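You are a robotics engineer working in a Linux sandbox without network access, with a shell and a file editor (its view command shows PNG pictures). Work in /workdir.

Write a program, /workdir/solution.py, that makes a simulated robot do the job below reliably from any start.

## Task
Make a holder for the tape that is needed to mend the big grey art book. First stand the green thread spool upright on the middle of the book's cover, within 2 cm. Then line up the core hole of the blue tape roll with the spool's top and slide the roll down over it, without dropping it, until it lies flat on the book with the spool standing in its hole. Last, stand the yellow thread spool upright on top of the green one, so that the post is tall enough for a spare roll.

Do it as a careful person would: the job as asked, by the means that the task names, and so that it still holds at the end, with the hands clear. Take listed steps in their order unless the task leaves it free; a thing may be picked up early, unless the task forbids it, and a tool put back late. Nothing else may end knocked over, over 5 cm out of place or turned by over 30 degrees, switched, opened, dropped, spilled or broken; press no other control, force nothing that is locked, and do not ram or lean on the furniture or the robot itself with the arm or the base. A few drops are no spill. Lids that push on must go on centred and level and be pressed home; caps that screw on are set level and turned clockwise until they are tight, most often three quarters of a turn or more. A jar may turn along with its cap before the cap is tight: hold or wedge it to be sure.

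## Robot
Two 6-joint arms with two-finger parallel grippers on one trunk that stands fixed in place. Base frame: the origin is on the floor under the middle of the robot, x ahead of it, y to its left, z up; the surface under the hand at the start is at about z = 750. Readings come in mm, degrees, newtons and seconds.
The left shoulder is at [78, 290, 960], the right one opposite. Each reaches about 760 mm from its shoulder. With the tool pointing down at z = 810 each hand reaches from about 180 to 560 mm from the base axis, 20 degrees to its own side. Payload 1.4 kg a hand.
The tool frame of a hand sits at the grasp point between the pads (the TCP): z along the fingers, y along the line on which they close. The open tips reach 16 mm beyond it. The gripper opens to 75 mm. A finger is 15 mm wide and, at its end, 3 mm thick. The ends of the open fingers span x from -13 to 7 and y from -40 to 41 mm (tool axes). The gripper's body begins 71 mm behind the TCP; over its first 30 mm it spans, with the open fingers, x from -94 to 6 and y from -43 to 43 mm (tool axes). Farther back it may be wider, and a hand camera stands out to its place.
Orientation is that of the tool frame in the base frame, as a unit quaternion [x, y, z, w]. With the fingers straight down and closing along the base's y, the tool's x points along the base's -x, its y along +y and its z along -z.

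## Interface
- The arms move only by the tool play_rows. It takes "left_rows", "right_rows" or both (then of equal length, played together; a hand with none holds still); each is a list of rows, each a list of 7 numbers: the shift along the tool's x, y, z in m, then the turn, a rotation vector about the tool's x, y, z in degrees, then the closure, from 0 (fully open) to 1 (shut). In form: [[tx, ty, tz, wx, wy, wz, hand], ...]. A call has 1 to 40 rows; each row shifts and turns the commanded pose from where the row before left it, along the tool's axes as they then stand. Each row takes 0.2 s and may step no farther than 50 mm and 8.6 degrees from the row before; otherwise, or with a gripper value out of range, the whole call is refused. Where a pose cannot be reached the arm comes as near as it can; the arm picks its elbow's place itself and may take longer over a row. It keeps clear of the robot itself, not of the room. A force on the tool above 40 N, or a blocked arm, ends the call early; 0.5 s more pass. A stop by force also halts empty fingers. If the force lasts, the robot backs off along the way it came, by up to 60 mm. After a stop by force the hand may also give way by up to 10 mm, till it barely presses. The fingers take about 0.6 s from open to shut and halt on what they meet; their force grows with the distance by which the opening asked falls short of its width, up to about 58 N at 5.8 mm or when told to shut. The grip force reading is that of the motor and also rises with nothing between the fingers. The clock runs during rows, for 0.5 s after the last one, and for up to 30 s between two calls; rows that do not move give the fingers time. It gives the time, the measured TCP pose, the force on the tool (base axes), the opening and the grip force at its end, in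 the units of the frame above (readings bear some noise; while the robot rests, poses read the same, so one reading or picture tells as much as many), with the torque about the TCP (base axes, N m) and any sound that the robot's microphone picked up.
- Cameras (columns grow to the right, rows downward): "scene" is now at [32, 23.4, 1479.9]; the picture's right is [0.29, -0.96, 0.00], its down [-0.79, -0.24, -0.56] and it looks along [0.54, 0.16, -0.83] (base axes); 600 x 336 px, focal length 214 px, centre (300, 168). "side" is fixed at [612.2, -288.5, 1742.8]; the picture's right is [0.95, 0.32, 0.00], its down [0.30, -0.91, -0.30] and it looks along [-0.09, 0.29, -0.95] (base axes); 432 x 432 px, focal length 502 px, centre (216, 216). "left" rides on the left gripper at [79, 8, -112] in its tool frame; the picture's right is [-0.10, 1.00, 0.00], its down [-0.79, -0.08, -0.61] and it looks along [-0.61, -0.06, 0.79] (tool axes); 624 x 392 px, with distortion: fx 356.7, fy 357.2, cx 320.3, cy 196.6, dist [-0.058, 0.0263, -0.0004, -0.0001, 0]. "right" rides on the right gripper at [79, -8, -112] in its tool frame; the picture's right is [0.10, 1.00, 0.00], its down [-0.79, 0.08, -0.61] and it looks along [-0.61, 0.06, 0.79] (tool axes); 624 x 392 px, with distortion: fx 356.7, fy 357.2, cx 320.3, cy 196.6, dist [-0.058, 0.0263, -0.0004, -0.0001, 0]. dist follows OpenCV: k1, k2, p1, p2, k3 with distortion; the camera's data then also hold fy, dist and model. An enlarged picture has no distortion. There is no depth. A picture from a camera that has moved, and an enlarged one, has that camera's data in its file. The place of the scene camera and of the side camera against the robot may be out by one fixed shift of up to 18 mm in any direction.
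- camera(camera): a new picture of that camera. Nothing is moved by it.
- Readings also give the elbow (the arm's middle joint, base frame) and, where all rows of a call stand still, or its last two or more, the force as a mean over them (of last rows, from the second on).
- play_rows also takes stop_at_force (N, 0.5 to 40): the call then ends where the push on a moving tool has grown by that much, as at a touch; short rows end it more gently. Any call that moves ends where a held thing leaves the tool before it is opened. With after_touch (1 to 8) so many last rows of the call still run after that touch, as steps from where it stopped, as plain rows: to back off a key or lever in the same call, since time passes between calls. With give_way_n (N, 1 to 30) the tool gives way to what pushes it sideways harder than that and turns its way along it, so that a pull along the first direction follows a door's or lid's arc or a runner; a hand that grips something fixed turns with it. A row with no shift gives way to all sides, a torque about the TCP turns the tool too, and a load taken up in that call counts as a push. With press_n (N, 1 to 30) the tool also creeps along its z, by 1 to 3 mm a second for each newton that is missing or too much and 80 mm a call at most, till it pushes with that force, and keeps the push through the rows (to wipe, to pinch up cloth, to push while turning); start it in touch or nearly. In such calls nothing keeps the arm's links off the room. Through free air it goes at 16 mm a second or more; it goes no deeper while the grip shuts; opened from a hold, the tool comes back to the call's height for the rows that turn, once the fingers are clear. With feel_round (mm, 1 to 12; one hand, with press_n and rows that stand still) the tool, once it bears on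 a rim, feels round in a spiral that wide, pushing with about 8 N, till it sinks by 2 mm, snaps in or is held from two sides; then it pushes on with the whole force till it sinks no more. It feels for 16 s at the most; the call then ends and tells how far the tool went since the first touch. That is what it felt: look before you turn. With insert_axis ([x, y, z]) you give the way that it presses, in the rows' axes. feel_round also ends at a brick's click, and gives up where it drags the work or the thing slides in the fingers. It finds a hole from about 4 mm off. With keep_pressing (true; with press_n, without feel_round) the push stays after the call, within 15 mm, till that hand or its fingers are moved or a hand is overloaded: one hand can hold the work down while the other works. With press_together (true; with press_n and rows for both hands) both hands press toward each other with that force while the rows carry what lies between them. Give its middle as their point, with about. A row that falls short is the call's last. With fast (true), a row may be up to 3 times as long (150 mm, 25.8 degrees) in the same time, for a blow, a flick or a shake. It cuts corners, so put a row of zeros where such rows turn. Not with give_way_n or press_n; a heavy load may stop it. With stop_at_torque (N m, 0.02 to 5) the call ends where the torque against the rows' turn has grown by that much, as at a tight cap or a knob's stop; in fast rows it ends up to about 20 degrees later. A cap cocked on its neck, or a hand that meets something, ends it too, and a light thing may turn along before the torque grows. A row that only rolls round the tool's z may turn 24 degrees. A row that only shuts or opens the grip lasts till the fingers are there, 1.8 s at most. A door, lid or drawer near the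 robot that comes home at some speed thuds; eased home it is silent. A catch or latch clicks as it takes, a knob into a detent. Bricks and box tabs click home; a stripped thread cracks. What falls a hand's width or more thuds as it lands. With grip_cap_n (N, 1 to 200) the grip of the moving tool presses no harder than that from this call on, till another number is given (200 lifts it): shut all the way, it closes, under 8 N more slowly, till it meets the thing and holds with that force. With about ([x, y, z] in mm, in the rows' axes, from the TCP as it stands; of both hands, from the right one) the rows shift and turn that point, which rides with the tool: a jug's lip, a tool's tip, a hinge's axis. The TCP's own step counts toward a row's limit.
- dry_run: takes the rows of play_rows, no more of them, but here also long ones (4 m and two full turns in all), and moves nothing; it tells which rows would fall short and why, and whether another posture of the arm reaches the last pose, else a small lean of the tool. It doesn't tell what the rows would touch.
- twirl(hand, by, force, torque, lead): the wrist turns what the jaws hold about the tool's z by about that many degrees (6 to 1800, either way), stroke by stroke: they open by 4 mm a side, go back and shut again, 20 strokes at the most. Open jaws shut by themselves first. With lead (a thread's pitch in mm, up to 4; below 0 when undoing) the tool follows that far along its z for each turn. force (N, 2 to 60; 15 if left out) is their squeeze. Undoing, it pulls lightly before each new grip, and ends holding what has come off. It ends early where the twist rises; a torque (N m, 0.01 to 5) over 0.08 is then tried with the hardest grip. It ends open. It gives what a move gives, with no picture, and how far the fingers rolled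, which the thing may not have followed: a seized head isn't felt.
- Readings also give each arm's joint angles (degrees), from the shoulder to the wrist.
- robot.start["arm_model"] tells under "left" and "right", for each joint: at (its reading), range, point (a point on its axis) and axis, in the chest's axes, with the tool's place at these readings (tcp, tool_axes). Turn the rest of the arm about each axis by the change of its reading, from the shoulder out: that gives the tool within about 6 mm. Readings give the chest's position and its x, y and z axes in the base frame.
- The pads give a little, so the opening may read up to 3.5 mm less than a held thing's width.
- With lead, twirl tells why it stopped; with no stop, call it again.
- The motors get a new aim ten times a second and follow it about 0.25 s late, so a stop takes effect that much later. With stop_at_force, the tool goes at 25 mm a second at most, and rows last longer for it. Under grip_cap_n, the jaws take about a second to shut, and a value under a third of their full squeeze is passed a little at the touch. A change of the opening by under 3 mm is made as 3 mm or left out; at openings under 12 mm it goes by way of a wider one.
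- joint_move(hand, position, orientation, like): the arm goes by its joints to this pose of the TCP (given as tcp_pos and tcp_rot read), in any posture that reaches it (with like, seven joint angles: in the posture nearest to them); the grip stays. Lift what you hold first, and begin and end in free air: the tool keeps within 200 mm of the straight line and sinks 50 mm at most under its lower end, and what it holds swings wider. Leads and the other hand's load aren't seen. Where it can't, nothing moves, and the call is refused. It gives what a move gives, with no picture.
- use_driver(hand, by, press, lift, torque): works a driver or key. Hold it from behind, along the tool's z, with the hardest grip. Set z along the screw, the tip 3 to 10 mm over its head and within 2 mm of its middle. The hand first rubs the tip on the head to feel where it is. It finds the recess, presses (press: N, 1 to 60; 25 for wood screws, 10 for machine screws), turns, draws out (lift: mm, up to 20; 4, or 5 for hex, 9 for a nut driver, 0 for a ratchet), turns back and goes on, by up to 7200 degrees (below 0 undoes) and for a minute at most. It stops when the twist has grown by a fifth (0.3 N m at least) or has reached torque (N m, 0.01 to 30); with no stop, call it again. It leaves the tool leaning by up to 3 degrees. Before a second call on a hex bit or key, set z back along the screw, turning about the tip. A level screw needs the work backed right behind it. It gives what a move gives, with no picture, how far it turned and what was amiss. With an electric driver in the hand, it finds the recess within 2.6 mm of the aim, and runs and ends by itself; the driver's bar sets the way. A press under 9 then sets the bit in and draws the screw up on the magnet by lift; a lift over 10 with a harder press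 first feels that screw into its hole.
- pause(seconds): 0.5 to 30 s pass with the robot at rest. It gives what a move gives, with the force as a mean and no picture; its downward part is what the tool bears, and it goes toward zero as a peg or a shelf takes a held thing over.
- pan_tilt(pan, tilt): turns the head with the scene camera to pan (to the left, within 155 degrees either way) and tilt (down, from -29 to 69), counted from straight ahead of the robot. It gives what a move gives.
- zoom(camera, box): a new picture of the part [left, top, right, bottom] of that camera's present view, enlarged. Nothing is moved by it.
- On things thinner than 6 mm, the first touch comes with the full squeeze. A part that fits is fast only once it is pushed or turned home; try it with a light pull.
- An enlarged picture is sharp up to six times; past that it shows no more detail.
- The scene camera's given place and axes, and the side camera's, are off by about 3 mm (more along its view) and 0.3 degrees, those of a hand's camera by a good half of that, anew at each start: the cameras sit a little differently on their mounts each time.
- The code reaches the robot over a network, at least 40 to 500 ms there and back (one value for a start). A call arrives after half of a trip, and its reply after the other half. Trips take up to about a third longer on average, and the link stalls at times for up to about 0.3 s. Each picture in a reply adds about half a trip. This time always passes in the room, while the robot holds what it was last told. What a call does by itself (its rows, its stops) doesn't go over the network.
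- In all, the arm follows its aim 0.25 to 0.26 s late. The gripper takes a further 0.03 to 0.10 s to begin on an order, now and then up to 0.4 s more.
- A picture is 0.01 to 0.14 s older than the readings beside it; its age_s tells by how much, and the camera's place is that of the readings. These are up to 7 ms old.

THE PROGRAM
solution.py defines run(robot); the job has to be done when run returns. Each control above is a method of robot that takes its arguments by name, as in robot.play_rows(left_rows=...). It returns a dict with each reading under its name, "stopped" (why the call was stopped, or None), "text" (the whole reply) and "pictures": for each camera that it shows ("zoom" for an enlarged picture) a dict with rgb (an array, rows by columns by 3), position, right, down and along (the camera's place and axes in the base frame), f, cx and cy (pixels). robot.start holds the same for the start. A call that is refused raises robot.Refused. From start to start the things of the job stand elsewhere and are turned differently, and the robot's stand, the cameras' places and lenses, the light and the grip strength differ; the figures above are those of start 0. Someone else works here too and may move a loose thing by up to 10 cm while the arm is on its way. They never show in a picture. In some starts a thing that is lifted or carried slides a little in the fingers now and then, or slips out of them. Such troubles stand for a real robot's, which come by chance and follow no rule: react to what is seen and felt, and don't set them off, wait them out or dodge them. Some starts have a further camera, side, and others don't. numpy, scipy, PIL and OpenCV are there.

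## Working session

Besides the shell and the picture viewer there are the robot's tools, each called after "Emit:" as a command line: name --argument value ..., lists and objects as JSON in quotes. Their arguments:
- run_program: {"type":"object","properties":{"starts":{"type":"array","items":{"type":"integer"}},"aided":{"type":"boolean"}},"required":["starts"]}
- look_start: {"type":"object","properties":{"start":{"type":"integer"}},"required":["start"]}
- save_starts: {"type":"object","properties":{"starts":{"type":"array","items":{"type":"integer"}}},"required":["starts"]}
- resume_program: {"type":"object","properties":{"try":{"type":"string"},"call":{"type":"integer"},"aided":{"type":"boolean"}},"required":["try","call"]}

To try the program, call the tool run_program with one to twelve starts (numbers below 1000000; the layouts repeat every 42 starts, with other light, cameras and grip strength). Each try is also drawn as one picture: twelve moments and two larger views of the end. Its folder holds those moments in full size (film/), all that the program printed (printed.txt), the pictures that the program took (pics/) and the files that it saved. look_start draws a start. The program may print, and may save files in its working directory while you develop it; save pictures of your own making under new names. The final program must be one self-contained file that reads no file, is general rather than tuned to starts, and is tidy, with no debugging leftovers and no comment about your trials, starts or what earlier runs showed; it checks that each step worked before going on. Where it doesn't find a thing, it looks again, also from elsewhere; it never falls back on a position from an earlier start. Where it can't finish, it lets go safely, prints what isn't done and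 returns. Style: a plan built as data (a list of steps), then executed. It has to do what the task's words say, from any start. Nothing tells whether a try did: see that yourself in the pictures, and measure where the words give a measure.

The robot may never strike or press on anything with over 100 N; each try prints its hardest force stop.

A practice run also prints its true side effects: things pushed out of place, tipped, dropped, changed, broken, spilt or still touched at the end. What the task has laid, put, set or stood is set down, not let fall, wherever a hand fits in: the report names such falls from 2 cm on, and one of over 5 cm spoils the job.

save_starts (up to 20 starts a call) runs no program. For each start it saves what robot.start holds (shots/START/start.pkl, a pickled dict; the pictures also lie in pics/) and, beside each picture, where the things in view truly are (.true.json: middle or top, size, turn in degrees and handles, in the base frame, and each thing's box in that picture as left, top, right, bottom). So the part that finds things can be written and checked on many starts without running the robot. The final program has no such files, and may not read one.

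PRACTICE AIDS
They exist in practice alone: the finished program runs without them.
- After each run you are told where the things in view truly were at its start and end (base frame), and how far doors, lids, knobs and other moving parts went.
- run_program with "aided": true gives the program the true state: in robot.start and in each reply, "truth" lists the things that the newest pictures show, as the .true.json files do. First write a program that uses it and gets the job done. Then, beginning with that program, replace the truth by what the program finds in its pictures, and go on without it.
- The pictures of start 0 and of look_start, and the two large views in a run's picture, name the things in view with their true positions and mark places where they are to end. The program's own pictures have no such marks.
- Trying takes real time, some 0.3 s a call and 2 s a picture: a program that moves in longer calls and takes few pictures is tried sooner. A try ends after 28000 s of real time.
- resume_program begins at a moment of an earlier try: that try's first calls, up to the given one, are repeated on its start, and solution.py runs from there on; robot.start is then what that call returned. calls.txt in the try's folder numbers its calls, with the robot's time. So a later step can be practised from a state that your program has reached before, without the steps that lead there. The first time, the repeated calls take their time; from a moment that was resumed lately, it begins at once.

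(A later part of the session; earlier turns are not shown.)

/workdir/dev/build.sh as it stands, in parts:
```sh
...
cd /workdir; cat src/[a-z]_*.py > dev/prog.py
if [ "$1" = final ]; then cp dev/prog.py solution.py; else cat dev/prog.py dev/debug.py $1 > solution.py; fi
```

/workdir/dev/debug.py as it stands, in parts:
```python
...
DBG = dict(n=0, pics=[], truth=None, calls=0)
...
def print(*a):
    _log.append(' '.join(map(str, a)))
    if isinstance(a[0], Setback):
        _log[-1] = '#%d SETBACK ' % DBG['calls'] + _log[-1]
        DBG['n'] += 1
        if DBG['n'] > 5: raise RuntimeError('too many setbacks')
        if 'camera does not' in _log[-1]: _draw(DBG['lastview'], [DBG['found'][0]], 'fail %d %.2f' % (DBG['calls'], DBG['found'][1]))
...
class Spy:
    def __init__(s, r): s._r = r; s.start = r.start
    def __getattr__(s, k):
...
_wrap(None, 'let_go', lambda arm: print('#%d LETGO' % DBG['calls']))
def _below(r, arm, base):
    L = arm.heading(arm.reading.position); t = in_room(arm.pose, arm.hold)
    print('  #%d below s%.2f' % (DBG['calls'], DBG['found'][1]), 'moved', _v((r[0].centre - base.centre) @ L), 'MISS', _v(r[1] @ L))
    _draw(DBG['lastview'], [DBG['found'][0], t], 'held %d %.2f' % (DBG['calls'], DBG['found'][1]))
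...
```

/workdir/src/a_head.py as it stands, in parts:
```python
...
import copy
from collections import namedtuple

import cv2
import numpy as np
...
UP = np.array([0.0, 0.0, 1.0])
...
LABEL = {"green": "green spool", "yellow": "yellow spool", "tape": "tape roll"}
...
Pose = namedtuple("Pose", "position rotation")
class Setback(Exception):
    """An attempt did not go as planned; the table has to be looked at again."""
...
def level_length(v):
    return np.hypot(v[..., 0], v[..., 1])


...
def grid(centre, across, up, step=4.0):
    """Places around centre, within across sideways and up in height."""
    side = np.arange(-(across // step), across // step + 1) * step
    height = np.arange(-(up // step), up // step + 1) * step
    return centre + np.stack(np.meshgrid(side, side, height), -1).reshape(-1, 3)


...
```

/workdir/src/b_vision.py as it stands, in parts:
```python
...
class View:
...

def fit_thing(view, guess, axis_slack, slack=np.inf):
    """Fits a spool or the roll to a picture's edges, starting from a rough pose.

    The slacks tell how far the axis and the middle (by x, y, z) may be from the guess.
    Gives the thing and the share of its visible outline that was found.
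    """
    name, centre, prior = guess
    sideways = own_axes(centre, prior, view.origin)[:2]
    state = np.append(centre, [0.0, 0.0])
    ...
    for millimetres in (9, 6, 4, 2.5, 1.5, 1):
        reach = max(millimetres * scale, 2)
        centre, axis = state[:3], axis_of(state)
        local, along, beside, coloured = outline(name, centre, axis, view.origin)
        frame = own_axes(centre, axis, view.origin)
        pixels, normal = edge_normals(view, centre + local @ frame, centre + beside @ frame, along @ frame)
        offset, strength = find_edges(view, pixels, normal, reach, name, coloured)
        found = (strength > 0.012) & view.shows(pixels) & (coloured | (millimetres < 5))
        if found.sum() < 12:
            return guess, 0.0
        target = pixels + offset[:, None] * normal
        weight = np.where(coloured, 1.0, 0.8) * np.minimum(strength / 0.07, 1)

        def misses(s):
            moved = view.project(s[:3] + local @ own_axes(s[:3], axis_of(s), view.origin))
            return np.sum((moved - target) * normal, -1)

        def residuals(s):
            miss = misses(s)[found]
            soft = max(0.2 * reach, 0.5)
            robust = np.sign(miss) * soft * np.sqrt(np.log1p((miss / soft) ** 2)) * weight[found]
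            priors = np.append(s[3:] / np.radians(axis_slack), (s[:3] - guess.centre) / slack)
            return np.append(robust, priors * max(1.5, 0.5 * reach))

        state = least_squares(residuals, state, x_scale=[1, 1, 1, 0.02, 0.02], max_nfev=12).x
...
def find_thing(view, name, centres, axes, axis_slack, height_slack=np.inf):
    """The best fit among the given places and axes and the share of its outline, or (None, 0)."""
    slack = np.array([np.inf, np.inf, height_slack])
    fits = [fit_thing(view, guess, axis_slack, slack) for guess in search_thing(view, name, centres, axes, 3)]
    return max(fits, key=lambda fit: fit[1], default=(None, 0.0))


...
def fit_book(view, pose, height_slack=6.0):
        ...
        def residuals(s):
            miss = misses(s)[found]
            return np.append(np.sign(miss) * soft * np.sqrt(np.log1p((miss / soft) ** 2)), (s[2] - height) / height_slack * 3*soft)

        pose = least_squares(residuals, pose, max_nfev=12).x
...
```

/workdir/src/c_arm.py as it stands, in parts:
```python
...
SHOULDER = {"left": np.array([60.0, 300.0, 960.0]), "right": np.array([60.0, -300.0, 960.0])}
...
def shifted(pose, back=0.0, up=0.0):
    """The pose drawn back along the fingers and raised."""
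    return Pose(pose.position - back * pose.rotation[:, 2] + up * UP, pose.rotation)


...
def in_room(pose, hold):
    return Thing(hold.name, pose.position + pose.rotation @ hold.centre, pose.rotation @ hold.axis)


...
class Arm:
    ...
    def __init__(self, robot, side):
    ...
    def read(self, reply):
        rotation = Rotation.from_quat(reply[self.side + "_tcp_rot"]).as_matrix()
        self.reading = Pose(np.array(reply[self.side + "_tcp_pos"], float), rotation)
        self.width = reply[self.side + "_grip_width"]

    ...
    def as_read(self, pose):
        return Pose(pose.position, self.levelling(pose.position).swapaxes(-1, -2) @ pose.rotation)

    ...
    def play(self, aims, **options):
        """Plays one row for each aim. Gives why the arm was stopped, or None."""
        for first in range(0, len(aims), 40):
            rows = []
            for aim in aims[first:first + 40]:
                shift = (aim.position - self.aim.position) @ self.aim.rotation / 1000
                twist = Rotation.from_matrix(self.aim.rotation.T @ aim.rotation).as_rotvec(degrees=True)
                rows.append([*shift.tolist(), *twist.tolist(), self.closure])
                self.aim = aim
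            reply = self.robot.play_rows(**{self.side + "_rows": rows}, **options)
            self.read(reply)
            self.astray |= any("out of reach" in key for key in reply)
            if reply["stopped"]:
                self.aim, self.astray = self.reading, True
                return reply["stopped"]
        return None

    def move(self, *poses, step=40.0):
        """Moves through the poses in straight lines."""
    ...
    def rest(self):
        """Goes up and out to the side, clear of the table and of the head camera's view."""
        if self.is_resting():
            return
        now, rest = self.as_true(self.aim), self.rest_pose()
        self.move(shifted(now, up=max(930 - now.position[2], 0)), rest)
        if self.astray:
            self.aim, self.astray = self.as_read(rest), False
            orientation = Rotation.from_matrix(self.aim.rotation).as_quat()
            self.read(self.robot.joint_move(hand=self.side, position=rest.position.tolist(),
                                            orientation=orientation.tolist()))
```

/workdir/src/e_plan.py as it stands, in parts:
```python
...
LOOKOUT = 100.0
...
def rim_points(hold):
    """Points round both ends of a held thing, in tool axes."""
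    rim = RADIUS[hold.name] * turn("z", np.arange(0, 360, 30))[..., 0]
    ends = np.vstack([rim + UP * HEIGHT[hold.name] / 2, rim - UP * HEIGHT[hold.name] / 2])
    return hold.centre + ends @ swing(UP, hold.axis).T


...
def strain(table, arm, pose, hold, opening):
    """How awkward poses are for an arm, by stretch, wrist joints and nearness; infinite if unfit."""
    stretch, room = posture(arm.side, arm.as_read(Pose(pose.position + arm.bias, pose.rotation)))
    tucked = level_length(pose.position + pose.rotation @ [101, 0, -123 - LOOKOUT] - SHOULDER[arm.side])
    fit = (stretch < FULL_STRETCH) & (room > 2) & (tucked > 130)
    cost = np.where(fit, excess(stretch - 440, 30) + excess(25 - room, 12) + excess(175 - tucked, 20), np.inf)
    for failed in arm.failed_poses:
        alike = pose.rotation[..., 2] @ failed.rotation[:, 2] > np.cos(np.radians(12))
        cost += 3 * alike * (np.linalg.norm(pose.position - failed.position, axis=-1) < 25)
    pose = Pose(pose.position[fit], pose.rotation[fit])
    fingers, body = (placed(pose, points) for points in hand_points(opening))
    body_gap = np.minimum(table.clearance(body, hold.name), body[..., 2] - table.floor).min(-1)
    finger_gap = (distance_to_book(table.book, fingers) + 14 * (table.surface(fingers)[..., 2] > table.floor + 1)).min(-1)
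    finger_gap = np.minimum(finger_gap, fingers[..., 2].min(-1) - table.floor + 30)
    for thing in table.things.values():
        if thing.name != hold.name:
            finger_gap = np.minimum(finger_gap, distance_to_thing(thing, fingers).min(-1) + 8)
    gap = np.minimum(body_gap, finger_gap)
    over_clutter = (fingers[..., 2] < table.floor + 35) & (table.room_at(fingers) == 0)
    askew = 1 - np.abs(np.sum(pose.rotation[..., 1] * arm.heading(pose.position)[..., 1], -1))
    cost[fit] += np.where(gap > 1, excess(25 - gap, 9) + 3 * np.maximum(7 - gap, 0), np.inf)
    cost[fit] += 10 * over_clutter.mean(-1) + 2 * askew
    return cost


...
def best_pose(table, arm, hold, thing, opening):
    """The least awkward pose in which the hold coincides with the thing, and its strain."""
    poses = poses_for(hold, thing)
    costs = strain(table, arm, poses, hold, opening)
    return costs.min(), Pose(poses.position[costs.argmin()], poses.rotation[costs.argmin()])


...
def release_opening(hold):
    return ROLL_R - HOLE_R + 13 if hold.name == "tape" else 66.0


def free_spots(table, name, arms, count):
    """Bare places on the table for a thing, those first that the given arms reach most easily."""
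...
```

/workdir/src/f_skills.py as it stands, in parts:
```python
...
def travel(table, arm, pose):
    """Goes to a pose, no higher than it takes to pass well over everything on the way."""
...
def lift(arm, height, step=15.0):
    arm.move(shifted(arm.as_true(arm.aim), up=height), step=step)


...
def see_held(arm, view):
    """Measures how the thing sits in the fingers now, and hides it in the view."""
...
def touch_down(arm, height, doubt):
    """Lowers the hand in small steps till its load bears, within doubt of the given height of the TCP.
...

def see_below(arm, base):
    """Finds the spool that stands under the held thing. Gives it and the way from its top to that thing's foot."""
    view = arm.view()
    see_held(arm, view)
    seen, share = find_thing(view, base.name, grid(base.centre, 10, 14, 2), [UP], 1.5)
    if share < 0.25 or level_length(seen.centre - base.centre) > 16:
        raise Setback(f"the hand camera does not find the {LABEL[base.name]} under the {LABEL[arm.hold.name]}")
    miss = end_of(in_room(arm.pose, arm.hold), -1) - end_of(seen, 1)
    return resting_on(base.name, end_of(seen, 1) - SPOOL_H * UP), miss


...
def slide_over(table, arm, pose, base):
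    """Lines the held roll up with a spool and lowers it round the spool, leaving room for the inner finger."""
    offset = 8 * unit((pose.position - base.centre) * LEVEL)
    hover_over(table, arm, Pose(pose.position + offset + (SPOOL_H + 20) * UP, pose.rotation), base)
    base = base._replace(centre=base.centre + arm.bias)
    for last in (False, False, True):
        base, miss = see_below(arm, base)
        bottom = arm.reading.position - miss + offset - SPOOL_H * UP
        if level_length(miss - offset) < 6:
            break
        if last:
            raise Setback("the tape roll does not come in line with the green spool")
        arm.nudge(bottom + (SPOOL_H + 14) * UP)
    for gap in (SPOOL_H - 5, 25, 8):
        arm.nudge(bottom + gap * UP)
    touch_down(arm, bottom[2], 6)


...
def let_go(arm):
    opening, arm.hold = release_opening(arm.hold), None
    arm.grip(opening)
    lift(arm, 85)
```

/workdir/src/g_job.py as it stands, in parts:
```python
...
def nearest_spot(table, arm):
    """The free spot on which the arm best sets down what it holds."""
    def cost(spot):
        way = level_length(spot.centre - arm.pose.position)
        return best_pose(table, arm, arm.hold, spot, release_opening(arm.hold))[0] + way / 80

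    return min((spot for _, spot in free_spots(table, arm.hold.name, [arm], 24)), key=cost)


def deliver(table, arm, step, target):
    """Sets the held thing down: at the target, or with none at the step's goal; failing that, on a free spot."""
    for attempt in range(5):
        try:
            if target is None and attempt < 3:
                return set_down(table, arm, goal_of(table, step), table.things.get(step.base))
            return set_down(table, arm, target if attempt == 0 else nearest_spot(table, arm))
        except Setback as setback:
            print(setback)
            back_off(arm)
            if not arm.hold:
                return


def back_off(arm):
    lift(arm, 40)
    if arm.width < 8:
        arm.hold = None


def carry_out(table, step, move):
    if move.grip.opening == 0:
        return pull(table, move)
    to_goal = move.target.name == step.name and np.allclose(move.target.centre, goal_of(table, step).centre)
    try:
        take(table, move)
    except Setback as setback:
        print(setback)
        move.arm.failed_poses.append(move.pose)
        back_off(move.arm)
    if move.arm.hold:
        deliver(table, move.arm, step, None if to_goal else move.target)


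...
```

```bash
cd /workdir && cp -r src dev/src_bak_0230 && python3 - <<'E'
import re
def sub(path, old, new, n=1):
    s = open(path).read()
    assert s.count(old) >= 1, (path, old)
    open(path, 'w').write(s.replace(old, new, n))

sub('src/a_head.py', "from collections import namedtuple\n", "from collections import namedtuple\nfrom contextlib import suppress\n")
sub('src/b_vision.py', "if found.sum() < 12:", "if found.sum() < 6:")
sub('src/b_vision.py', """            return np.append(np.sign(miss) * soft * np.sqrt(np.log1p((miss / soft) ** 2)), (s[2] - height) / height_slack * 3*soft)
""", """            return np.append(robust(miss, soft), 3 * soft * (s[2] - height) / height_slack)
""")
sub('src/b_vision.py', """            miss = misses(s)[found]
            return np.append(robust(miss, soft),""", """            return np.append(robust(misses(s)[found], soft),""")
sub('src/b_vision.py', """            miss = misses(s)[found]
            soft = max(0.2 * reach, 0.5)
            robust = np.sign(miss) * soft * np.sqrt(np.log1p((miss / soft) ** 2)) * weight[found]
            priors = np.append(s[3:] / np.radians(axis_slack), (s[:3] - guess.centre) / slack)
            return np.append(robust, priors * max(1.5, 0.5 * reach))
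""", """            edges = robust(misses(s)[found], max(0.2 * reach, 0.5)) * weight[found]
            priors = np.append(s[3:] / np.radians(axis_slack), (s[:3] - guess.centre) / slack)
            return np.append(edges, priors * max(1.5, 0.5 * reach))
""")
sub('src/b_vision.py', "def fit_thing(view", '''def robust(misses, soft):
    """Misses for a least-squares fit, those far beyond soft counting for little."""
    return np.sign(misses) * soft * np.sqrt(np.log1p((misses / soft) ** 2))


def fit_thing(view''')

sub('src/c_arm.py', """            self.astray |= any("out of reach" in key for key in reply)
            if reply["stopped"]:
                self.aim, self.astray = self.reading, True
                return reply["stopped"]
        return None
""", """            if reply["stopped"] or any("out of reach" in key for key in reply):
                self.aim, self.astray = self.reading, True
                far_short = np.linalg.norm(aims[-1].position - self.reading.position) > 25
                return reply["stopped"] or ("it does not reach so far" if far_short else None)
        return None
""")
sub('src/c_arm.py', """        self.move(shifted(now, up=max(930 - now.position[2], 0)), rest)
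        if self.astray:
            self.aim, self.astray = self.as_read(rest), False
            orientation = Rotation.from_matrix(self.aim.rotation).as_quat()
            self.read(self.robot.joint_move(hand=self.side, position=rest.position.tolist(),
                                            orientation=orientation.tolist()))
""", """        with suppress(Setback):
            self.move(shifted(now, up=max(930 - now.position[2], 0)), rest)
        if self.astray:
            with suppress(self.robot.Refused):
                orientation = Rotation.from_matrix(rest.rotation).as_quat().tolist()
                self.read(self.robot.joint_move(hand=self.side, position=rest.position.tolist(), orientation=orientation))
                self.aim, self.astray = rest, False
""")

sub('src/e_plan.py', """    tucked = level_length(pose.position + pose.rotation @ [101, 0, -123 - LOOKOUT] - SHOULDER[arm.side])
""", """    rear = pose.position + pose.rotation @ [101, 0, -123 - LOOKOUT]
    tucked = np.minimum(level_length(rear - SHOULDER[arm.side]), rear[..., 0] + 10)
""")

sub('src/f_skills.py', '''def see_below(arm, base):
    """Finds the spool that stands under the held thing. Gives it and the way from its top to that thing's foot."""
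    view = arm.view()
    see_held(arm, view)
    seen, share = find_thing(view, base.name, grid(base.centre, 10, 14, 2), [UP], 1.5)
    if share < 0.25 or level_length''', '''def see_below(arm, base, height_doubt, least_share):
    """Finds the spool that stands under the held thing. Gives it and the way from its top to that thing's foot."""
    view = arm.view()
    see_held(arm, view)
    seen, share = find_thing(view, base.name, grid(base.centre, 10, height_doubt, 2), [UP], 1.5, height_doubt + 1)
    if share < least_share or level_length''')
sub('src/f_skills.py', """        base, miss = see_below(arm, base)
        bottom""", """        base, miss = see_below(arm, base, 0, 0.1)
        bottom""")
sub('src/f_skills.py', """        base, miss = see_below(arm, base)
        off,""", """        base, miss = see_below(arm, base, 14, 0.25)
        off,""")

sub('src/g_job.py', '''            back_off(arm)
            if not arm.hold:
                return


def back_off(arm):
    lift(arm, 40)
''', '''            back_off(arm)
            if not arm.hold:
                return
    set_down_by_feel(table, arm)


def set_down_by_feel(table, arm):
    """The last resort: lowers the held thing over a free spot until it bears, and lets go."""
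    with suppress(Setback):
        spot = nearest_spot(table, arm)
        pose = best_pose(table, arm, arm.hold, spot, release_opening(arm.hold))[1]
        travel(table, arm, Pose(pose.position + arm.bias + 40 * UP, pose.rotation))
    with suppress(Setback):
        gap = rim_points(in_room(arm.pose, arm.hold))[:, 2].min() - arm.bias[2] - table.floor
        touch_down(arm, arm.reading.position[2] - gap, 40)
    with suppress(Setback):
        let_go(arm)


def back_off(arm):
    with suppress(Setback):
        lift(arm, 40)
''')
sub('src/g_job.py', """    return min((spot for _, spot in free_spots(table, arm.hold.name, [arm], 24)), key=cost)
""", """    spots = [spot for _, spot in free_spots(table, arm.hold.name, [arm], 24)]
    if not spots:
        raise Setback(f"there is no free spot for the {LABEL[arm.hold.name]}")
    return min(spots, key=cost)
""")
sub('src/g_job.py', """        if move.arm.hold:
            break
    print""", """    print""")
sub('dev/debug.py', "def _below(r, arm, base):", "def _below(r, arm, base, *a):")
sub('dev/debug.py', "def __init__(s, r): s._r = r; s.start = r.start", "def __init__(s, r): s._r = r; s.start = r.start; s.Refused = r.Refused")
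sub('dev/debug.py', "if DBG['n'] > 5:", "if DBG['n'] > 9:")
E
sh dev/build.sh && cat dev/t4.py | head -40 && (time python3 dev/t4.py $(seq 42 83)) 2>&1 | cut -c1-220
```

```text
from sc import *
from prog import *
import time
HEIGHT_ORDER=['green','tape','yellow']
def mk(S):
    class R: start={k:v for k,v in pickle.load(open('/workdir/shots/0/start.pkl','rb')).items()}
    tb=Table(R); v=View(S['wide']); vb=View(S['book']); C=search_book(v)
    F=[(*fit_book(vb,align_book(vb,c)),c[4]) for c in C]; tb.book=max(F,key=lambda f:f[1].mean()+.5*f[2])[0]
    P=tb.surface(np.pad(MAP.reshape(-1,2),((0,0),(0,1))))
    for n in HEIGHT: tb.things[n]=find_thing(v,n,P+UP*HEIGHT[n]/2,[UP],1,1)[0]
    tb.map_bare(v); return tb,[Arm(R,s) for s in('left','right')],v
def desc(ch,goal):
    where=ch.target
    if not np.isfinite(ch.cost): return 'NONE'
    R=ch.pose.rotation; a=ch.arm; L=a.heading(ch.pose.position).T@R
    return '%s%s%s c%.0f p%.0f d%.0f%s'%(where.name[0],'H' if ch.grip.opening==0 else '',a.side[0].upper(),ch.cost,np.degrees(np.arccos(-R[2,2])),posture(a.side,ch.pose)[0],'' if where is goal else '>')
if __name__=='__main__':
  ims=[]
  for S in scenes(map(int,sys.argv[1:]) if sys.argv[1:] else range(42,84)):
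    tb,arms,v=mk(S); line='%d'%(S['n']-42); t0=time.time()
    col,_,_=map_view(v,tb.floor); im=col[...,::-1].astype(np.uint8).copy(); im[tb.bare>0,1]//=2
    for n in('green','tape','yellow'):
        goal=resting_on(n,tb.book[:3]+UP*54*(n=='yellow'))
        for k in range(5):
            ch=next_move(tb,arms,n,goal,list(HEIGHT_ORDER[HEIGHT_ORDER.index(n)+1:])); where=ch.target; line+=(' | ' if k==0 else ' ')+desc(ch,goal)
            if where is None: break
            tb.things[where.name]=where
            if where is goal: break
            u=(where.centre[:2]-MAP[0,0])/4; cv2.circle(im,(int(u[1]),int(u[0])),int(RADIUS[where.name]/4),(255,255,255),1)
    print(line,'%.0fs'%(time.time()-t0)); ims.append(np.ascontiguousarray(im[::-1,::-1][:-20,45:-45]))
  cv2.imwrite('sheet.png',sheet(ims,6))
0 | gL c1 p49 d381 | tR c7 p45 d452> tL c2 p48 d312 | yL c1 p53 d408 1s
1 | gL c2 p53 d462 | tR c13 p51 d507> tL c2 p45 d353 | yR c5 p41 d309> yL c1 p49 d297 4s
2 | gL c1 p49 d455 | tR c12 p48 d511> tL c2 p41 d399 | yR c4 p41 d439> yL c0 p49 d296 4s
3 | gL c2 p49 d451 | tHR c20 p50 d496> tR c12 p45 d447> tL c6 p48 d451 | yL c1 p53 d422 3s
4 | gL c1 p41 d441 | yR c0 p41 d314> tHR c15 p50 d491> tR c8 p46 d446> tL c3 p48 d461 | yL c0 p41 d393 7s
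5 | gL c2 p49 d472 | tR c11 p48 d507> tL c1 p41 d372 | yR c4 p41 d384> yL c0 p45 d302 4s
6 | gR c4 p53 d371 | tR c6 p51 d352 | yL c1 p53 d451 1s
7 | gL c3 p53 d485 | tR c14 p51 d512> tL c1 p41 d435 | yR c4 p41 d403> yL c0 p45 d311 4s
8 | gR c2 p53 d275 | tR c3 p48 d461 | yR c2 p53 d262 0s
9 | gR c4 p53 d267 | tHR c18 p58 d493> tR c5 p51 d436 | yR c4 p53 d231 2s
10 | gL c1 p36 d400 | tR c3 p48 d452 | yL c1 p41 d450 0s
11 | gL c1 p49 d460 | tR c8 p48 d470> tL c2 p45 d391 | yL c4 p53 d492 2s
12 | gL c1 p49 d440 | tR c9 p48 d486> tL c2 p45 d348 | yL c3 p53 d479 3s
13 | gL c7 p53 d456 | yR c0 p45 d439> tHR c26 p58 d493> tR c14 p45 d449> tL c9 p51 d441 | yL c8 p56 d312 8s
14 | gL c2 p53 d312 | tR c10 p48 d485> tL c3 p48 d354 | yR c6 p41 d389> yL c2 p53 d311 3s
15 | gL c4 p53 d483 | tR c13 p51 d506> tL c1 p41 d407 | yR c4 p41 d396> yL c0 p41 d342 4s
16 | gR c1 p45 d203 | tR c4 p48 d479 | yR c1 p49 d231 0s
17 | gR c20 p53 d477> gL c8 p53 d321 | tR c17 p48 d486> tL c10 p51 d362 | yL c11 p56 d481 11s
18 | gR c0 p45 d231 | tR c2 p41 d284 | yR c1 p49 d177 0s
19 | gR c8 p45 d456> gL c2 p53 d397 | tR c10 p48 d453> tL c3 p48 d443 | yL c6 p53 d504 3s
20 | gL c2 p45 d425 | tR c10 p48 d494> tL c2 p45 d417 | yL c1 p53 d453 3s
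21 | gR c15 p56 d506> gL c0 p41 d368 | tR c13 p51 d504> tL c1 p41 d371 | yL c0 p45 d440 4s
22 | gL c0 p41 d322 | tHL c18 p58 d506> tL c2 p45 d450 | yL c0 p45 d448 1s
23 | gL c3 p53 d395 | tHR c20 p54 d474> tR c10 p48 d450> tL c5 p48 d415 | yR c8 p41 d355> yL c3 p53 d312 5s
24 | gL c3 p53 d477 | tR c6 p45 d448> tL c1 p41 d337 | yL c0 p41 d450 1s
25 | gR c9 p53 d492> gL c1 p49 d364 | tHR c17 p54 d498> tR c7 p45 d449> tL c2 p48 d440 | yR c5 p41 d416> yL c1 p53 d351 5s
26 | gL c8 p53 d320 | tHR c23 p54 d477> tR c14 p48 d451> tL c9 p51 d362 | yL c9 p56 d460 8s
27 | gL c0 p45 d439 | tR c9 p48 d493> tL c1 p41 d397 | yL c1 p49 d460 3s
28 | gL c2 p53 d462 | tR c12 p48 d508> tL c2 p45 d367 | yR c5 p41 d403> yL c1 p53 d284 3s
29 | gL c0 p41 d394 | tR c7 p48 d456> tL c1 p41 d384 | yL c0 p41 d426 1s
30 | gL c0 p45 d434 | tR c6 p48 d450> tL c2 p41 d356 | yR c4 p41 d294> yL c0 p49 d297 2s
31 | gL c0 p45 d446 | tHR c16 p54 d483> tR c6 p45 d449> tL c1 p41 d414 | yR c4 p41 d447> yL c0 p41 d369 3s
32 | gL c2 p45 d460 | tR c12 p51 d507 | yL c1 p49 d456 2s
33 | gL c0 p41 d375 | tHL c10 p50 d498> tL c2 p45 d452 | yL c1 p53 d458 1s
34 | gR c5 p53 d326 | tHR c14 p50 d493> tR c6 p51 d437 | yR c5 p41 d431> yL c1 p49 d409 3s
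35 | gR c6 p53 d218 | tHR c24 p58 d511> tR c8 p51 d452 | yR c7 p56 d305 6s
36 | gR c0 p36 d382 | tHR c16 p58 d501> tR c2 p45 d452 | yR c0 p41 d437 1s
37 | gR c0 p41 d241 | tR c1 p41 d259 | yR c1 p45 d182 0s
38 | gL c0 p41 d425 | tR c8 p48 d483> tL c1 p41 d321 | yL c4 p53 d490 1s
39 | gL c5 p53 d472 | NONE | yR c10 p41 d345> yL c5 p56 d450 2s
40 | gL c1 p41 d325 | tL c4 p48 d482 | yL c0 p45 d418 0s
41 | gL c3 p53 d469 | tR c7 p45 d438> tL c2 p48 d304 | yL c4 p53 d490 1s

real	3m7.617s
user	2m59.250s
sys	0m2.177s
```

Emit:
run_program --starts '[139,143,147,152,161,162,148,127,128,133,130,129]'

```text
start 139: the program ran to its end; ended at 486 s after 344 calls; force stops 0; side effects: none; picture: runs/023_start139/film.png
truly, at the start (base frame, mm): thread spool middle [487.0, -151.0, 777.0], turned -9.0 degrees; art book middle [681.0, 64.0, 768.0], turned 174.0 degrees; masking tape middle [777.0, -254.0, 762.0], turned 10.0 degrees; thread spool middle [639.0, -249.0, 777.0], turned 166.0 degrees
truly, at the end (base frame, mm): thread spool middle [681.0, 58.0, 813.0], turned 47.0 degrees; art book middle [681.0, 64.0, 768.0], turned 174.0 degrees; masking tape middle [682.0, 48.0, 798.0], turned 37.0 degrees; thread spool middle [677.0, 61.0, 867.0], turned -134.0 degrees
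truly, parts that move: table easel drawer slides from 0 (shut) to 150 (open) mm: 0 at the start, 0 to 0 on the way, 0 at the end; paint dryer power switch turns from 0 (shut) to 50 (open) degrees: -0 at the start, -0 to -0 on the way, -0 at the end
The tape holder stands.

start 143: the program ran to its end; ended at 195 s after 157 calls; force stops 0; side effects: none; picture: runs/023_start143/film.png
truly, at the start (base frame, mm): thread spool middle [663.0, -67.0, 777.0], turned -107.0 degrees; art book middle [712.0, 128.0, 768.0], turned -177.0 degrees; masking tape middle [707.0, -219.0, 762.0], turned -146.0 degrees; thread spool middle [556.0, -141.0, 777.0], turned 161.0 degrees
truly, at the end (base frame, mm): thread spool middle [711.0, 121.0, 813.0], turned -51.0 degrees; art book middle [712.0, 128.0, 768.0], turned -177.0 degrees; masking tape middle [714.0, 127.0, 798.0], turned -78.0 degrees; thread spool middle [714.0, 121.0, 867.0], turned -178.0 degrees
truly, parts that move: table easel drawer slides from 0 (shut) to 150 (open) mm: 0 at the start, 0 to 0 on the way, 0 at the end; paint dryer power switch turns from 0 (shut) to 50 (open) degrees: -0 at the start, -0 to -0 on the way, -0 at the end
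The tape holder stands.

start 147: the program ran to its end; ended at 11 s after 9 calls; force stops 0; side effects: none; picture: runs/023_start147/film.png
truly, at the start (base frame, mm): thread spool middle [702.0, -23.0, 777.0], turned 158.0 degrees; art book middle [630.0, 181.0, 768.0], turned 0.0 degrees; masking tape middle [745.0, -192.0, 762.0], turned -150.0 degrees; thread spool middle [494.0, -114.0, 777.0], turned -92.0 degrees
truly, at the end (base frame, mm): thread spool middle [702.0, -23.0, 777.0], turned 158.0 degrees; art book middle [630.0, 181.0, 768.0], turned 0.0 degrees; masking tape middle [745.0, -192.0, 762.0], turned -150.0 degrees; thread spool middle [494.0, -114.0, 777.0], turned -92.0 degrees
Not done: stand the green spool on the middle of the book; slide the tape roll down over the green spool; stand the yellow spool on top of the green o

start 152: the program ran to its end; ended at 219 s after 146 calls; force stops 0; side effects: none; picture: runs/023_start152/film.png
truly, at the start (base frame, mm): thread spool middle [491.0, 63.0, 777.0], turned 9.0 degrees; art book middle [718.0, 168.0, 768.0], turned 1.0 degrees; masking tape middle [737.0, -130.0, 762.0], turned 25.0 degrees; thread spool middle [465.0, -200.0, 777.0], turned -85.0 degrees
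truly, at the end (base frame, mm): thread spool middle [721.0, 162.0, 813.0], turned 27.0 degrees; art book middle [718.0, 168.0, 768.0], turned 1.0 degrees; masking tape middle [718.0, 154.0, 798.0], turned 63.0 degrees; thread spool middle [720.0, 162.0, 867.0], turned -46.0 degrees
truly, parts that move: table easel drawer slides from 0 (shut) to 150 (open) mm: 0 at the start, 0 to 0 on the way, 0 at the end; paint dryer power switch turns from 0 (shut) to 50 (open) degrees: -0 at the start, -0 to -0 on the way, -0 at the end
The tape holder stands.

start 161: the program ran to its end; ended at 188 s after 134 calls; force stops 0; side effects: none; picture: runs/023_start161/film.png
truly, at the start (base frame, mm): thread spool middle [437.0, -213.0, 777.0], turned -162.0 degrees; art book middle [667.0, -25.0, 768.0], turned 3.0 degrees; masking tape middle [793.0, -269.0, 762.0], turned 170.0 degrees; thread spool middle [543.0, -346.0, 777.0], turned -42.0 degrees
truly, at the end (base frame, mm): thread spool middle [666.0, -26.0, 813.0], turned -159.0 degrees; art book middle [667.0, -25.0, 768.0], turned 3.0 degrees; masking tape middle [671.0, -33.0, 798.0], turned 178.0 degrees; thread spool middle [667.0, -24.0, 867.0], turned -5.0 degrees
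truly, parts that move: table easel drawer slides from 0 (shut) to 150 (open) mm: 0 at the start, 0 to 0 on the way, 0 at the end; paint dryer power switch turns from 0 (shut) to 50 (open) degrees: -0 at the start, -0 to -0 on the way, -0 at the end
The tape holder stands.

start 162: the program ran to its end; ended at 172 s after 141 calls; force stops 0; side effects: none; picture: runs/023_start162/film.png
truly, at the start (base frame, mm): thread spool middle [528.0, -183.0, 777.0], turned 22.0 degrees; art book middle [437.0, -1.0, 768.0], turned 133.0 degrees; masking tape middle [743.0, -47.0, 762.0], turned 44.0 degrees; thread spool middle [623.0, -241.0, 777.0], turned 69.0 degrees; blank watercolour board middle [361.0, 297.0, 751.0], turned -45.0 degrees; watercolour pan middle [456.0, 350.0, 758.0], turned -135.0 degrees; watercolour pan middle [414.0, 392.0, 758.0], turned -135.0 degrees; wash brush middle [325.0, 417.0, 755.0], turned -133.0 degrees
truly, at the end (base frame, mm): thread spool middle [440.0, -9.0, 813.0], turned 87.0 degrees; art book middle [437.0, -1.0, 768.0], turned 133.0 degrees; masking tape middle [447.0, -17.0, 798.0], turned 60.0 degrees; thread spool middle [437.0, -11.0, 867.0], turned 100.0 degrees; wet watercolour board middle [191.0, 481.0, 751.0], turned -47.0 degrees; wash brush middle [325.0, 417.0, 755.0], turned -133.0 degrees; stiff tracing film middle [60.0, 626.0, 751.0], turned -43.0 degrees; taped line drawing middle [262.0, 757.0, 810.0], turned -45.0 degrees; paint dryer middle [444.0, 511.0, 784.0], turned 45.0 degrees; light box middle [262.0, 757.0, 780.0], turned -45.0 degrees; paint dryer power switch middle [487.0, 531.0, 820.0], turned to -0.0 degrees (shut 0.0, open 50.0); watercolour pan middle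 [414.0, 392.0, 758.0], turned -135.0 degrees; blank watercolour board middle [361.0, 297.0, 751.0], turned -45.0 degrees; watercolour pan middle [456.0, 350.0, 758.0], turned -135.0 degrees
truly, parts that move: light box power switch turns from 0 (shut) to 50 (open) degrees: -0 at the start, -0 to -0 on the way, -0 at the end; paint dryer power switch turns from 0 (shut) to 50 (open) degrees: -0 at the start, -0 to -0 on the way, -0 at the end; table easel drawer slides from 0 (shut) to 150 (open) mm: 0 at the start, 0 to 0 on the way, 0 at the end
The tape holder stands.

start 148: the program ran to its end; ended at 321 s after 212 calls; force stops 1, the hardest at 40 N; side effects: masking tape is still touched; picture: runs/023_start148/film.png
truly, at the start (base frame, mm): thread spool middle [463.0, 104.0, 777.0], turned 30.0 degrees; art book middle [524.0, 309.0, 768.0], turned -90.0 degrees; masking tape middle [754.0, 33.0, 762.0], turned -173.0 degrees; thread spool middle [474.0, -122.0, 777.0], turned -154.0 degrees
truly, at the end (base frame, mm): thread spool middle [529.0, 309.0, 813.0], turned 52.0 degrees; art book middle [524.0, 309.0, 768.0], turned -90.0 degrees; masking tape middle [421.0, 365.0, 882.0], turned -178.0 degrees; thread spool middle [474.0, -122.0, 777.0], turned -154.0 degrees; blank watercolour board middle [665.0, 555.0, 751.0], turned -90.0 degrees; watercolour pan middle [770.0, 525.0, 758.0], turned 180.0 degrees
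truly, parts that move: table easel drawer slides from 0 (shut) to 150 (open) mm: 0 at the start, 0 to 0 on the way, 0 at the end
CRASH ^^^^^^^^^^^^^^^^^^^^^
  File "solution.py", line 1263, in deliver
    print(setback)
    ~~~~~^^^^^^^^^
  File "solution.py", line 1338, in print
    if DBG['n'] > 9: raise RuntimeError('too many setbacks')
                     ^^^^^^^^^^^^^^^^^^^^^^^^^^^^^^^^^^^^^^^
RuntimeError: too many setbacks

Traceback (most recent call last):
  File "solution.py", line 1260, in deliver
    return set_down(table, arm, goal_of(table, step), table.things.get(

start 127: the program ran to its end; ended at 219 s after 173 calls; force stops 0; side effects: none; picture: runs/023_start127/film.png
truly, at the start (base frame, mm): thread spool middle [535.0, -141.0, 777.0], turned 179.0 degrees; art book middle [641.0, 113.0, 768.0], turned 11.0 degrees; masking tape middle [739.0, -177.0, 762.0], turned -123.0 degrees; thread spool middle [502.0, -252.0, 777.0], turned 148.0 degrees
truly, at the end (base frame, mm): thread spool middle [646.0, 111.0, 813.0], turned -161.0 degrees; art book middle [641.0, 113.0, 768.0], turned 11.0 degrees; masking tape middle [643.0, 104.0, 798.0], turned -97.0 degrees; thread spool middle [641.0, 112.0, 867.0], turned -162.0 degrees
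truly, parts that move: table easel drawer slides from 0 (shut) to 150 (open) mm: 0 at the start, 0 to 0 on the way, 0 at the end
The tape holder stands.

start 128: the program ran to its end; ended at 241 s after 208 calls; force stops 0; side effects: none; picture: runs/023_start128/film.png
truly, at the start (base frame, mm): thread spool middle [486.0, -164.0, 777.0], turned -5.0 degrees; art book middle [636.0, 123.0, 768.0], turned -98.0 degrees; masking tape middle [742.0, -184.0, 762.0], turned 175.0 degrees; thread spool middle [641.0, -247.0, 777.0], turned -141.0 degrees
truly, at the end (base frame, mm): thread spool middle [636.0, 115.0, 813.0], turned 24.0 degrees; art book middle [636.0, 123.0, 768.0], turned -98.0 degrees; masking tape middle [644.0, 122.0, 798.0], turned -114.0 degrees; thread spool middle [632.0, 113.0, 867.0], turned -81.0 degrees
truly, parts that move: table easel drawer slides from 0 (shut) to 150 (open) mm: 0 at the start, 0 to 0 on the way, 0 at the end; paint dryer power switch turns from 0 (shut) to 50 (open) degrees: -0 at the start, -0 to -0 on the way, -0 at the end
The tape holder stands.

start 133: the program ran to its end; ended at 201 s after 164 calls; force stops 0; side effects: none; picture: runs/023_start133/film.png
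truly, at the start (base frame, mm): thread spool middle [520.0, -179.0, 777.0], turned 166.0 degrees; art book middle [605.0, 125.0, 768.0], turned -176.0 degrees; masking tape middle [729.0, -252.0, 762.0], turned 29.0 degrees; thread spool middle [590.0, -257.0, 777.0], turned -151.0 degrees
truly, at the end (base frame, mm): thread spool middle [613.0, 123.0, 813.0], turned -166.0 degrees; art book middle [605.0, 125.0, 768.0], turned -176.0 degrees; masking tape middle [615.0, 133.0, 798.0], turned 98.0 degrees; thread spool middle [610.0, 124.0, 867.0], turned -80.0 degrees
truly, parts that move: table easel drawer slides from 0 (shut) to 150 (open) mm: 0 at the start, 0 to 0 on the way, 0 at the end; paint dryer power switch turns from 0 (shut) to 50 (open) degrees: -0 at the start, -0 to -0 on the way, -0 at the end
The tape holder stands.

start 130: the program ran to its end; ended at 187 s after 148 calls; force stops 0; side effects: none; picture: runs/023_start130/film.png
truly, at the start (base frame, mm): thread spool middle [525.0, -31.0, 777.0], turned -56.0 degrees; art book middle [592.0, 178.0, 768.0], turned 5.0 degrees; masking tape middle [724.0, -145.0, 762.0], turned 71.0 degrees; thread spool middle [462.0, -120.0, 777.0], turned -73.0 degrees
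truly, at the end (base frame, mm): thread spool middle [588.0, 175.0, 813.0], turned 12.0 degrees; art book middle [592.0, 178.0, 768.0], turned 5.0 degrees; masking tape middle [592.0, 183.0, 798.0], turned 108.0 degrees; thread spool middle [584.0, 174.0, 867.0], turned -34.0 degrees
truly, parts that move: table easel drawer slides from 0 (shut) to 150 (open) mm: 0 at the start, 0 to 0 on the way, 0 at the end
The tape holder stands.

start 129: the program ran to its end; ended at 254 s after 154 calls; force stops 0; side effects: none; picture: runs/023_start129/film.png
truly, at the start (base frame, mm): thread spool middle [497.0, 13.0, 777.0], turned -31.0 degrees; art book middle [661.0, 191.0, 768.0], turned 92.0 degrees; masking tape middle [728.0, -123.0, 762.0], turned 33.0 degrees; thread spool middle [507.0, -93.0, 777.0], turned 72.0 degrees
truly, at the end (base frame, mm): thread spool middle [666.0, 197.0, 813.0], turned -72.0 degrees; art book middle [661.0, 191.0, 768.0], turned 92.0 degrees; masking tape middle [728.0, -123.0, 762.0], turned 33.0 degrees; thread spool middle [507.0, -93.0, 777.0], turned 72.0 degrees
truly, parts that move: table easel drawer slides from 0 (shut) to 150 (open) mm: 0 at the start, 0 to 0 on the way, 0 at the end
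CRASH ot))
    ~~~~^^^^^^^^^^^^
  File "solution.py", line 1322, in run
    print(setback)
    ~~~~~^^^^^^^^^
  File "solution.py", line 1338, in print
    if DBG['n'] > 9: raise RuntimeError('too many setbacks')
                     ^^^^^^^^^^^^^^^^^^^^^^^^^^^^^^^^^^^^^^^
RuntimeError: too many setbacks

Traceback (most recent call last):
  File "solution.py", line 1320, in run
    carry_out(table, steps[0], move)
    ~~~~~~~~~^^^^^^^^^^^^^^^^^^^^^^^
```

```bash
cd /workdir && cat > dev/brief.sh <<'E'
#!/bin/sh
# usage: brief.sh RUN
for d in /workdir/runs/$1_*; do n=${d##*start}; echo "== $n (layout $((n%42)))"; grep -E "SETBACK|!!|TAKE|PULL|Error|Not done" $d/dbg.txt | sed -e 's/ hold (.*//' -e 's/the hand camera does not find/NOFIND/' -e "s/hand out of reach, approached as far as the arm can//" | cut -c1-170; done
E
sh dev/brief.sh 023
```

```text
== 127 (layout 1)
#9 TAKE green left cost 1.8 pitch 50 yaw 3 d475
#40 TAKE tape right cost 13.4 pitch 51 yaw -17 d505
#70 TAKE tape left cost 2.3 pitch 48 yaw -1 d358
#77 SETBACK NOFIND the tape roll where it was
#84 TAKE tape left cost 2.5 pitch 48 yaw 0 d319
#114 TAKE yellow right cost 5.4 pitch 42 yaw 4 d303
#142 TAKE yellow left cost 1.6 pitch 54 yaw 0 d283
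== 128 (layout 2)
#9 TAKE green left cost 1.3 pitch 50 yaw -3 d467
#38 PULL tape right cost 17.1 pitch 54 yaw -49 d491
#55 TAKE tape right cost 6.4 pitch 48 yaw 13 d455
#83 TAKE tape left cost 1.5 pitch 41 yaw -9 d425
#103 SETBACK NOFIND the green spool under the tape roll
#127 TAKE yellow right cost 4.8 pitch 41 yaw 5 d450
#134 SETBACK the yellow spool has been moved
#141 TAKE yellow right cost 6.9 pitch 53 yaw -4 d465
#169 TAKE yellow left cost 0.7 pitch 49 yaw 3 d315
== 129 (layout 3)
#9 TAKE green left cost 2.2 pitch 50 yaw 63 d453
#41 PULL tape right cost 20.3 pitch 50 yaw -5 d496
#46 SETBACK NOFIND the tape roll where it was
#53 PULL tape right cost 20.3 pitch 50 yaw -5 d496
#58 SETBACK NOFIND the tape roll where it was
#65 PULL tape right cost 20.3 pitch 50 yaw -5 d496
#70 SETBACK NOFIND the tape roll where it was
#77 PULL tape right cost 20.3 pitch 50 yaw -5 d496
#82 SETBACK NOFIND the tape roll where it was
#89 PULL tape right cost 20.3 pitch 50 yaw -5 d497
#94 SETBACK NOFIND the tape roll where it was
#101 PULL tape right cost 20.3 pitch 50 yaw -5 d496
#106 SETBACK NOFIND the tape roll where it was
#113 PULL tape right cost 20.3 pitch 50 yaw -5 d496
#118 SETBACK NOFIND the tape roll where it was
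#125 PULL tape right cost 20.3 pitch 50 yaw -5 d496
#130 SETBACK NOFIND the tape roll where it was
#137 PULL tape right cost 20.3 pitch 50 yaw -5 d496
#142 SETBACK NOFIND the tape roll where it was
#149 PULL tape right cost 20.3 pitch 50 yaw -5 d496
#154 SETBACK NOFIND the tape roll where it was
    if DBG['n'] > 9: raise RuntimeError('too many setbacks')
RuntimeError: too many setbacks
== 130 (layout 4)
#9 TAKE green left cost 0.7 pitch 36 yaw -26 d457
#16 SETBACK NOFIND the green spool where it was
#23 TAKE green left cost 0.6 pitch 36 yaw -42 d418
#54 TAKE tape right cost 16.4 pitch 51 yaw 12 d506
#83 TAKE tape left cost 4.5 pitch 45 yaw 11 d451
#115 TAKE yellow left cost 0.1 pitch 45 yaw -5 d422
== 133 (layout 7)
#9 TAKE green left cost 4.1 pitch 53 yaw -4 d490
#39 TAKE tape right cost 13.2 pitch 51 yaw -7 d507
#71 TAKE tape left cost 1.4 pitch 41 yaw 14 d442
#103 TAKE yellow right cost 4.4 pitch 42 yaw -4 d396
#132 TAKE yellow left cost 0.4 pitch 49 yaw 1 d305
== 139 (layout 13)
#9 TAKE green left cost 6.7 pitch 53 yaw -3 d454
#16 SETBACK the green spool has been moved
#23 TAKE green right cost 9.7 pitch 41 yaw -1 d378
#53 TAKE green left cost 5.7 pitch 54 yaw -3 d319
#82 TAKE yellow right cost 0.2 pitch 41 yaw -4 d451
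#111 PULL tape right cost 20.7 pitch 54 yaw -3 d512
#128 TAKE tape right cost 10.3 pitch 45 yaw 3 d453
#158 TAKE tape left cost 5.4 pitch 51 yaw 1 d274
#179 SETBACK the tape roll does not come in line with the green spool
#190 SETBACK the tape roll does not come in line with the green spool
#201 SETBACK the tape roll does not come in line with the green spool
#220 TAKE tape left cost 7.2 pitch 52 yaw -0 d296
#242 SETBACK the tape roll does not come in line with the green spool
#253 SETBACK the tape roll does not come in line with the green spool
#264 SETBACK the tape roll does not come in line with the green spool
#283 TAKE tape left cost 7.1 pitch 51 yaw 1 d286
#317 TAKE yellow left cost 6.6 pitch 53 yaw -3 d319
== 143 (layout 17)
#9 TAKE green right cost 20.9 pitch 54 yaw -31 d497
#39 TAKE green left cost 7.3 pitch 54 yaw -4 d327
#67 TAKE tape right cost 12.5 pitch 48 yaw -14 d489
#95 TAKE tape left cost 5.6 pitch 51 yaw 0 d369
#129 TAKE yellow left cost 6.7 pitch 54 yaw 1 d482
== 147 (layout 21)
Not done: stand the green spool on the middle of the book; slide the tape roll down over the green spool; stand the yellow spool on top of the green one
== 148 (layout 22)
#9 TAKE green left cost 0.0 pitch 42 yaw 5 d317
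#39 TAKE green left cost 0.0 pitch 42 yaw 0 d337
#68 PULL tape left cost 13.2 pitch 54 yaw 1 d537
#78 SETBACK NOFIND the tape roll where it was
  !! 80 play_rows stopped in row 2 (left hand): the force on the tool passed its limit at 40 N (the readings are from after the stop); the commanded pose is now the measu
#86 PULL tape left cost 11.3 pitch 54 yaw 1 d525
#104 TAKE tape left cost 1.4 pitch 41 yaw -5 d473
#121 SETBACK NOFIND the green spool where it was
#125 SETBACK NOFIND the green spool where it was
#129 SETBACK NOFIND the green spool where it was
#148 TAKE tape left cost 1.3 pitch 41 yaw 5 d281
#163 SETBACK NOFIND the green spool where it was
#167 SETBACK NOFIND the green spool where it was
#171 SETBACK NOFIND the green spool where it was
#188 TAKE tape left cost 1.3 pitch 41 yaw 2 d307
#204 SETBACK the green spool has been moved
#208 SETBACK NOFIND the green spool where it was
#212 SETBACK NOFIND the green spool where it was
    if DBG['n'] > 9: raise RuntimeError('too many setbacks')
RuntimeError: too many setbacks
== 152 (layout 26)
#9 TAKE green left cost 6.3 pitch 54 yaw -1 d313
#38 PULL tape right cost 20.4 pitch 54 yaw 25 d482
#55 TAKE tape right cost 11.1 pitch 45 yaw 2 d459
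#83 TAKE tape left cost 6.8 pitch 51 yaw 3 d378
#114 TAKE yellow left cost 5.8 pitch 54 yaw 1 d464
== 161 (layout 35)
#9 TAKE green right cost 4.2 pitch 53 yaw 18 d207
#16 SETBACK the green spool has been moved
#23 TAKE green right cost 5.5 pitch 54 yaw 3 d250
#52 PULL tape right cost 19.9 pitch 54 yaw -36 d504
#69 TAKE tape right cost 6.4 pitch 51 yaw -8 d433
#101 TAKE yellow right cost 5.6 pitch 54 yaw -4 d300
== 162 (layout 36)
#10 TAKE green right cost 0.3 pitch 37 yaw -23 d361
#18 SETBACK the green spool has been moved
#27 TAKE green right cost 0.8 pitch 37 yaw -41 d445
#57 PULL tape right cost 13.0 pitch 54 yaw 10 d508
#74 TAKE tape right cost 1.8 pitch 45 yaw -5 d459
#109 TAKE yellow right cost 0.0 pitch 42 yaw 4 d417
```

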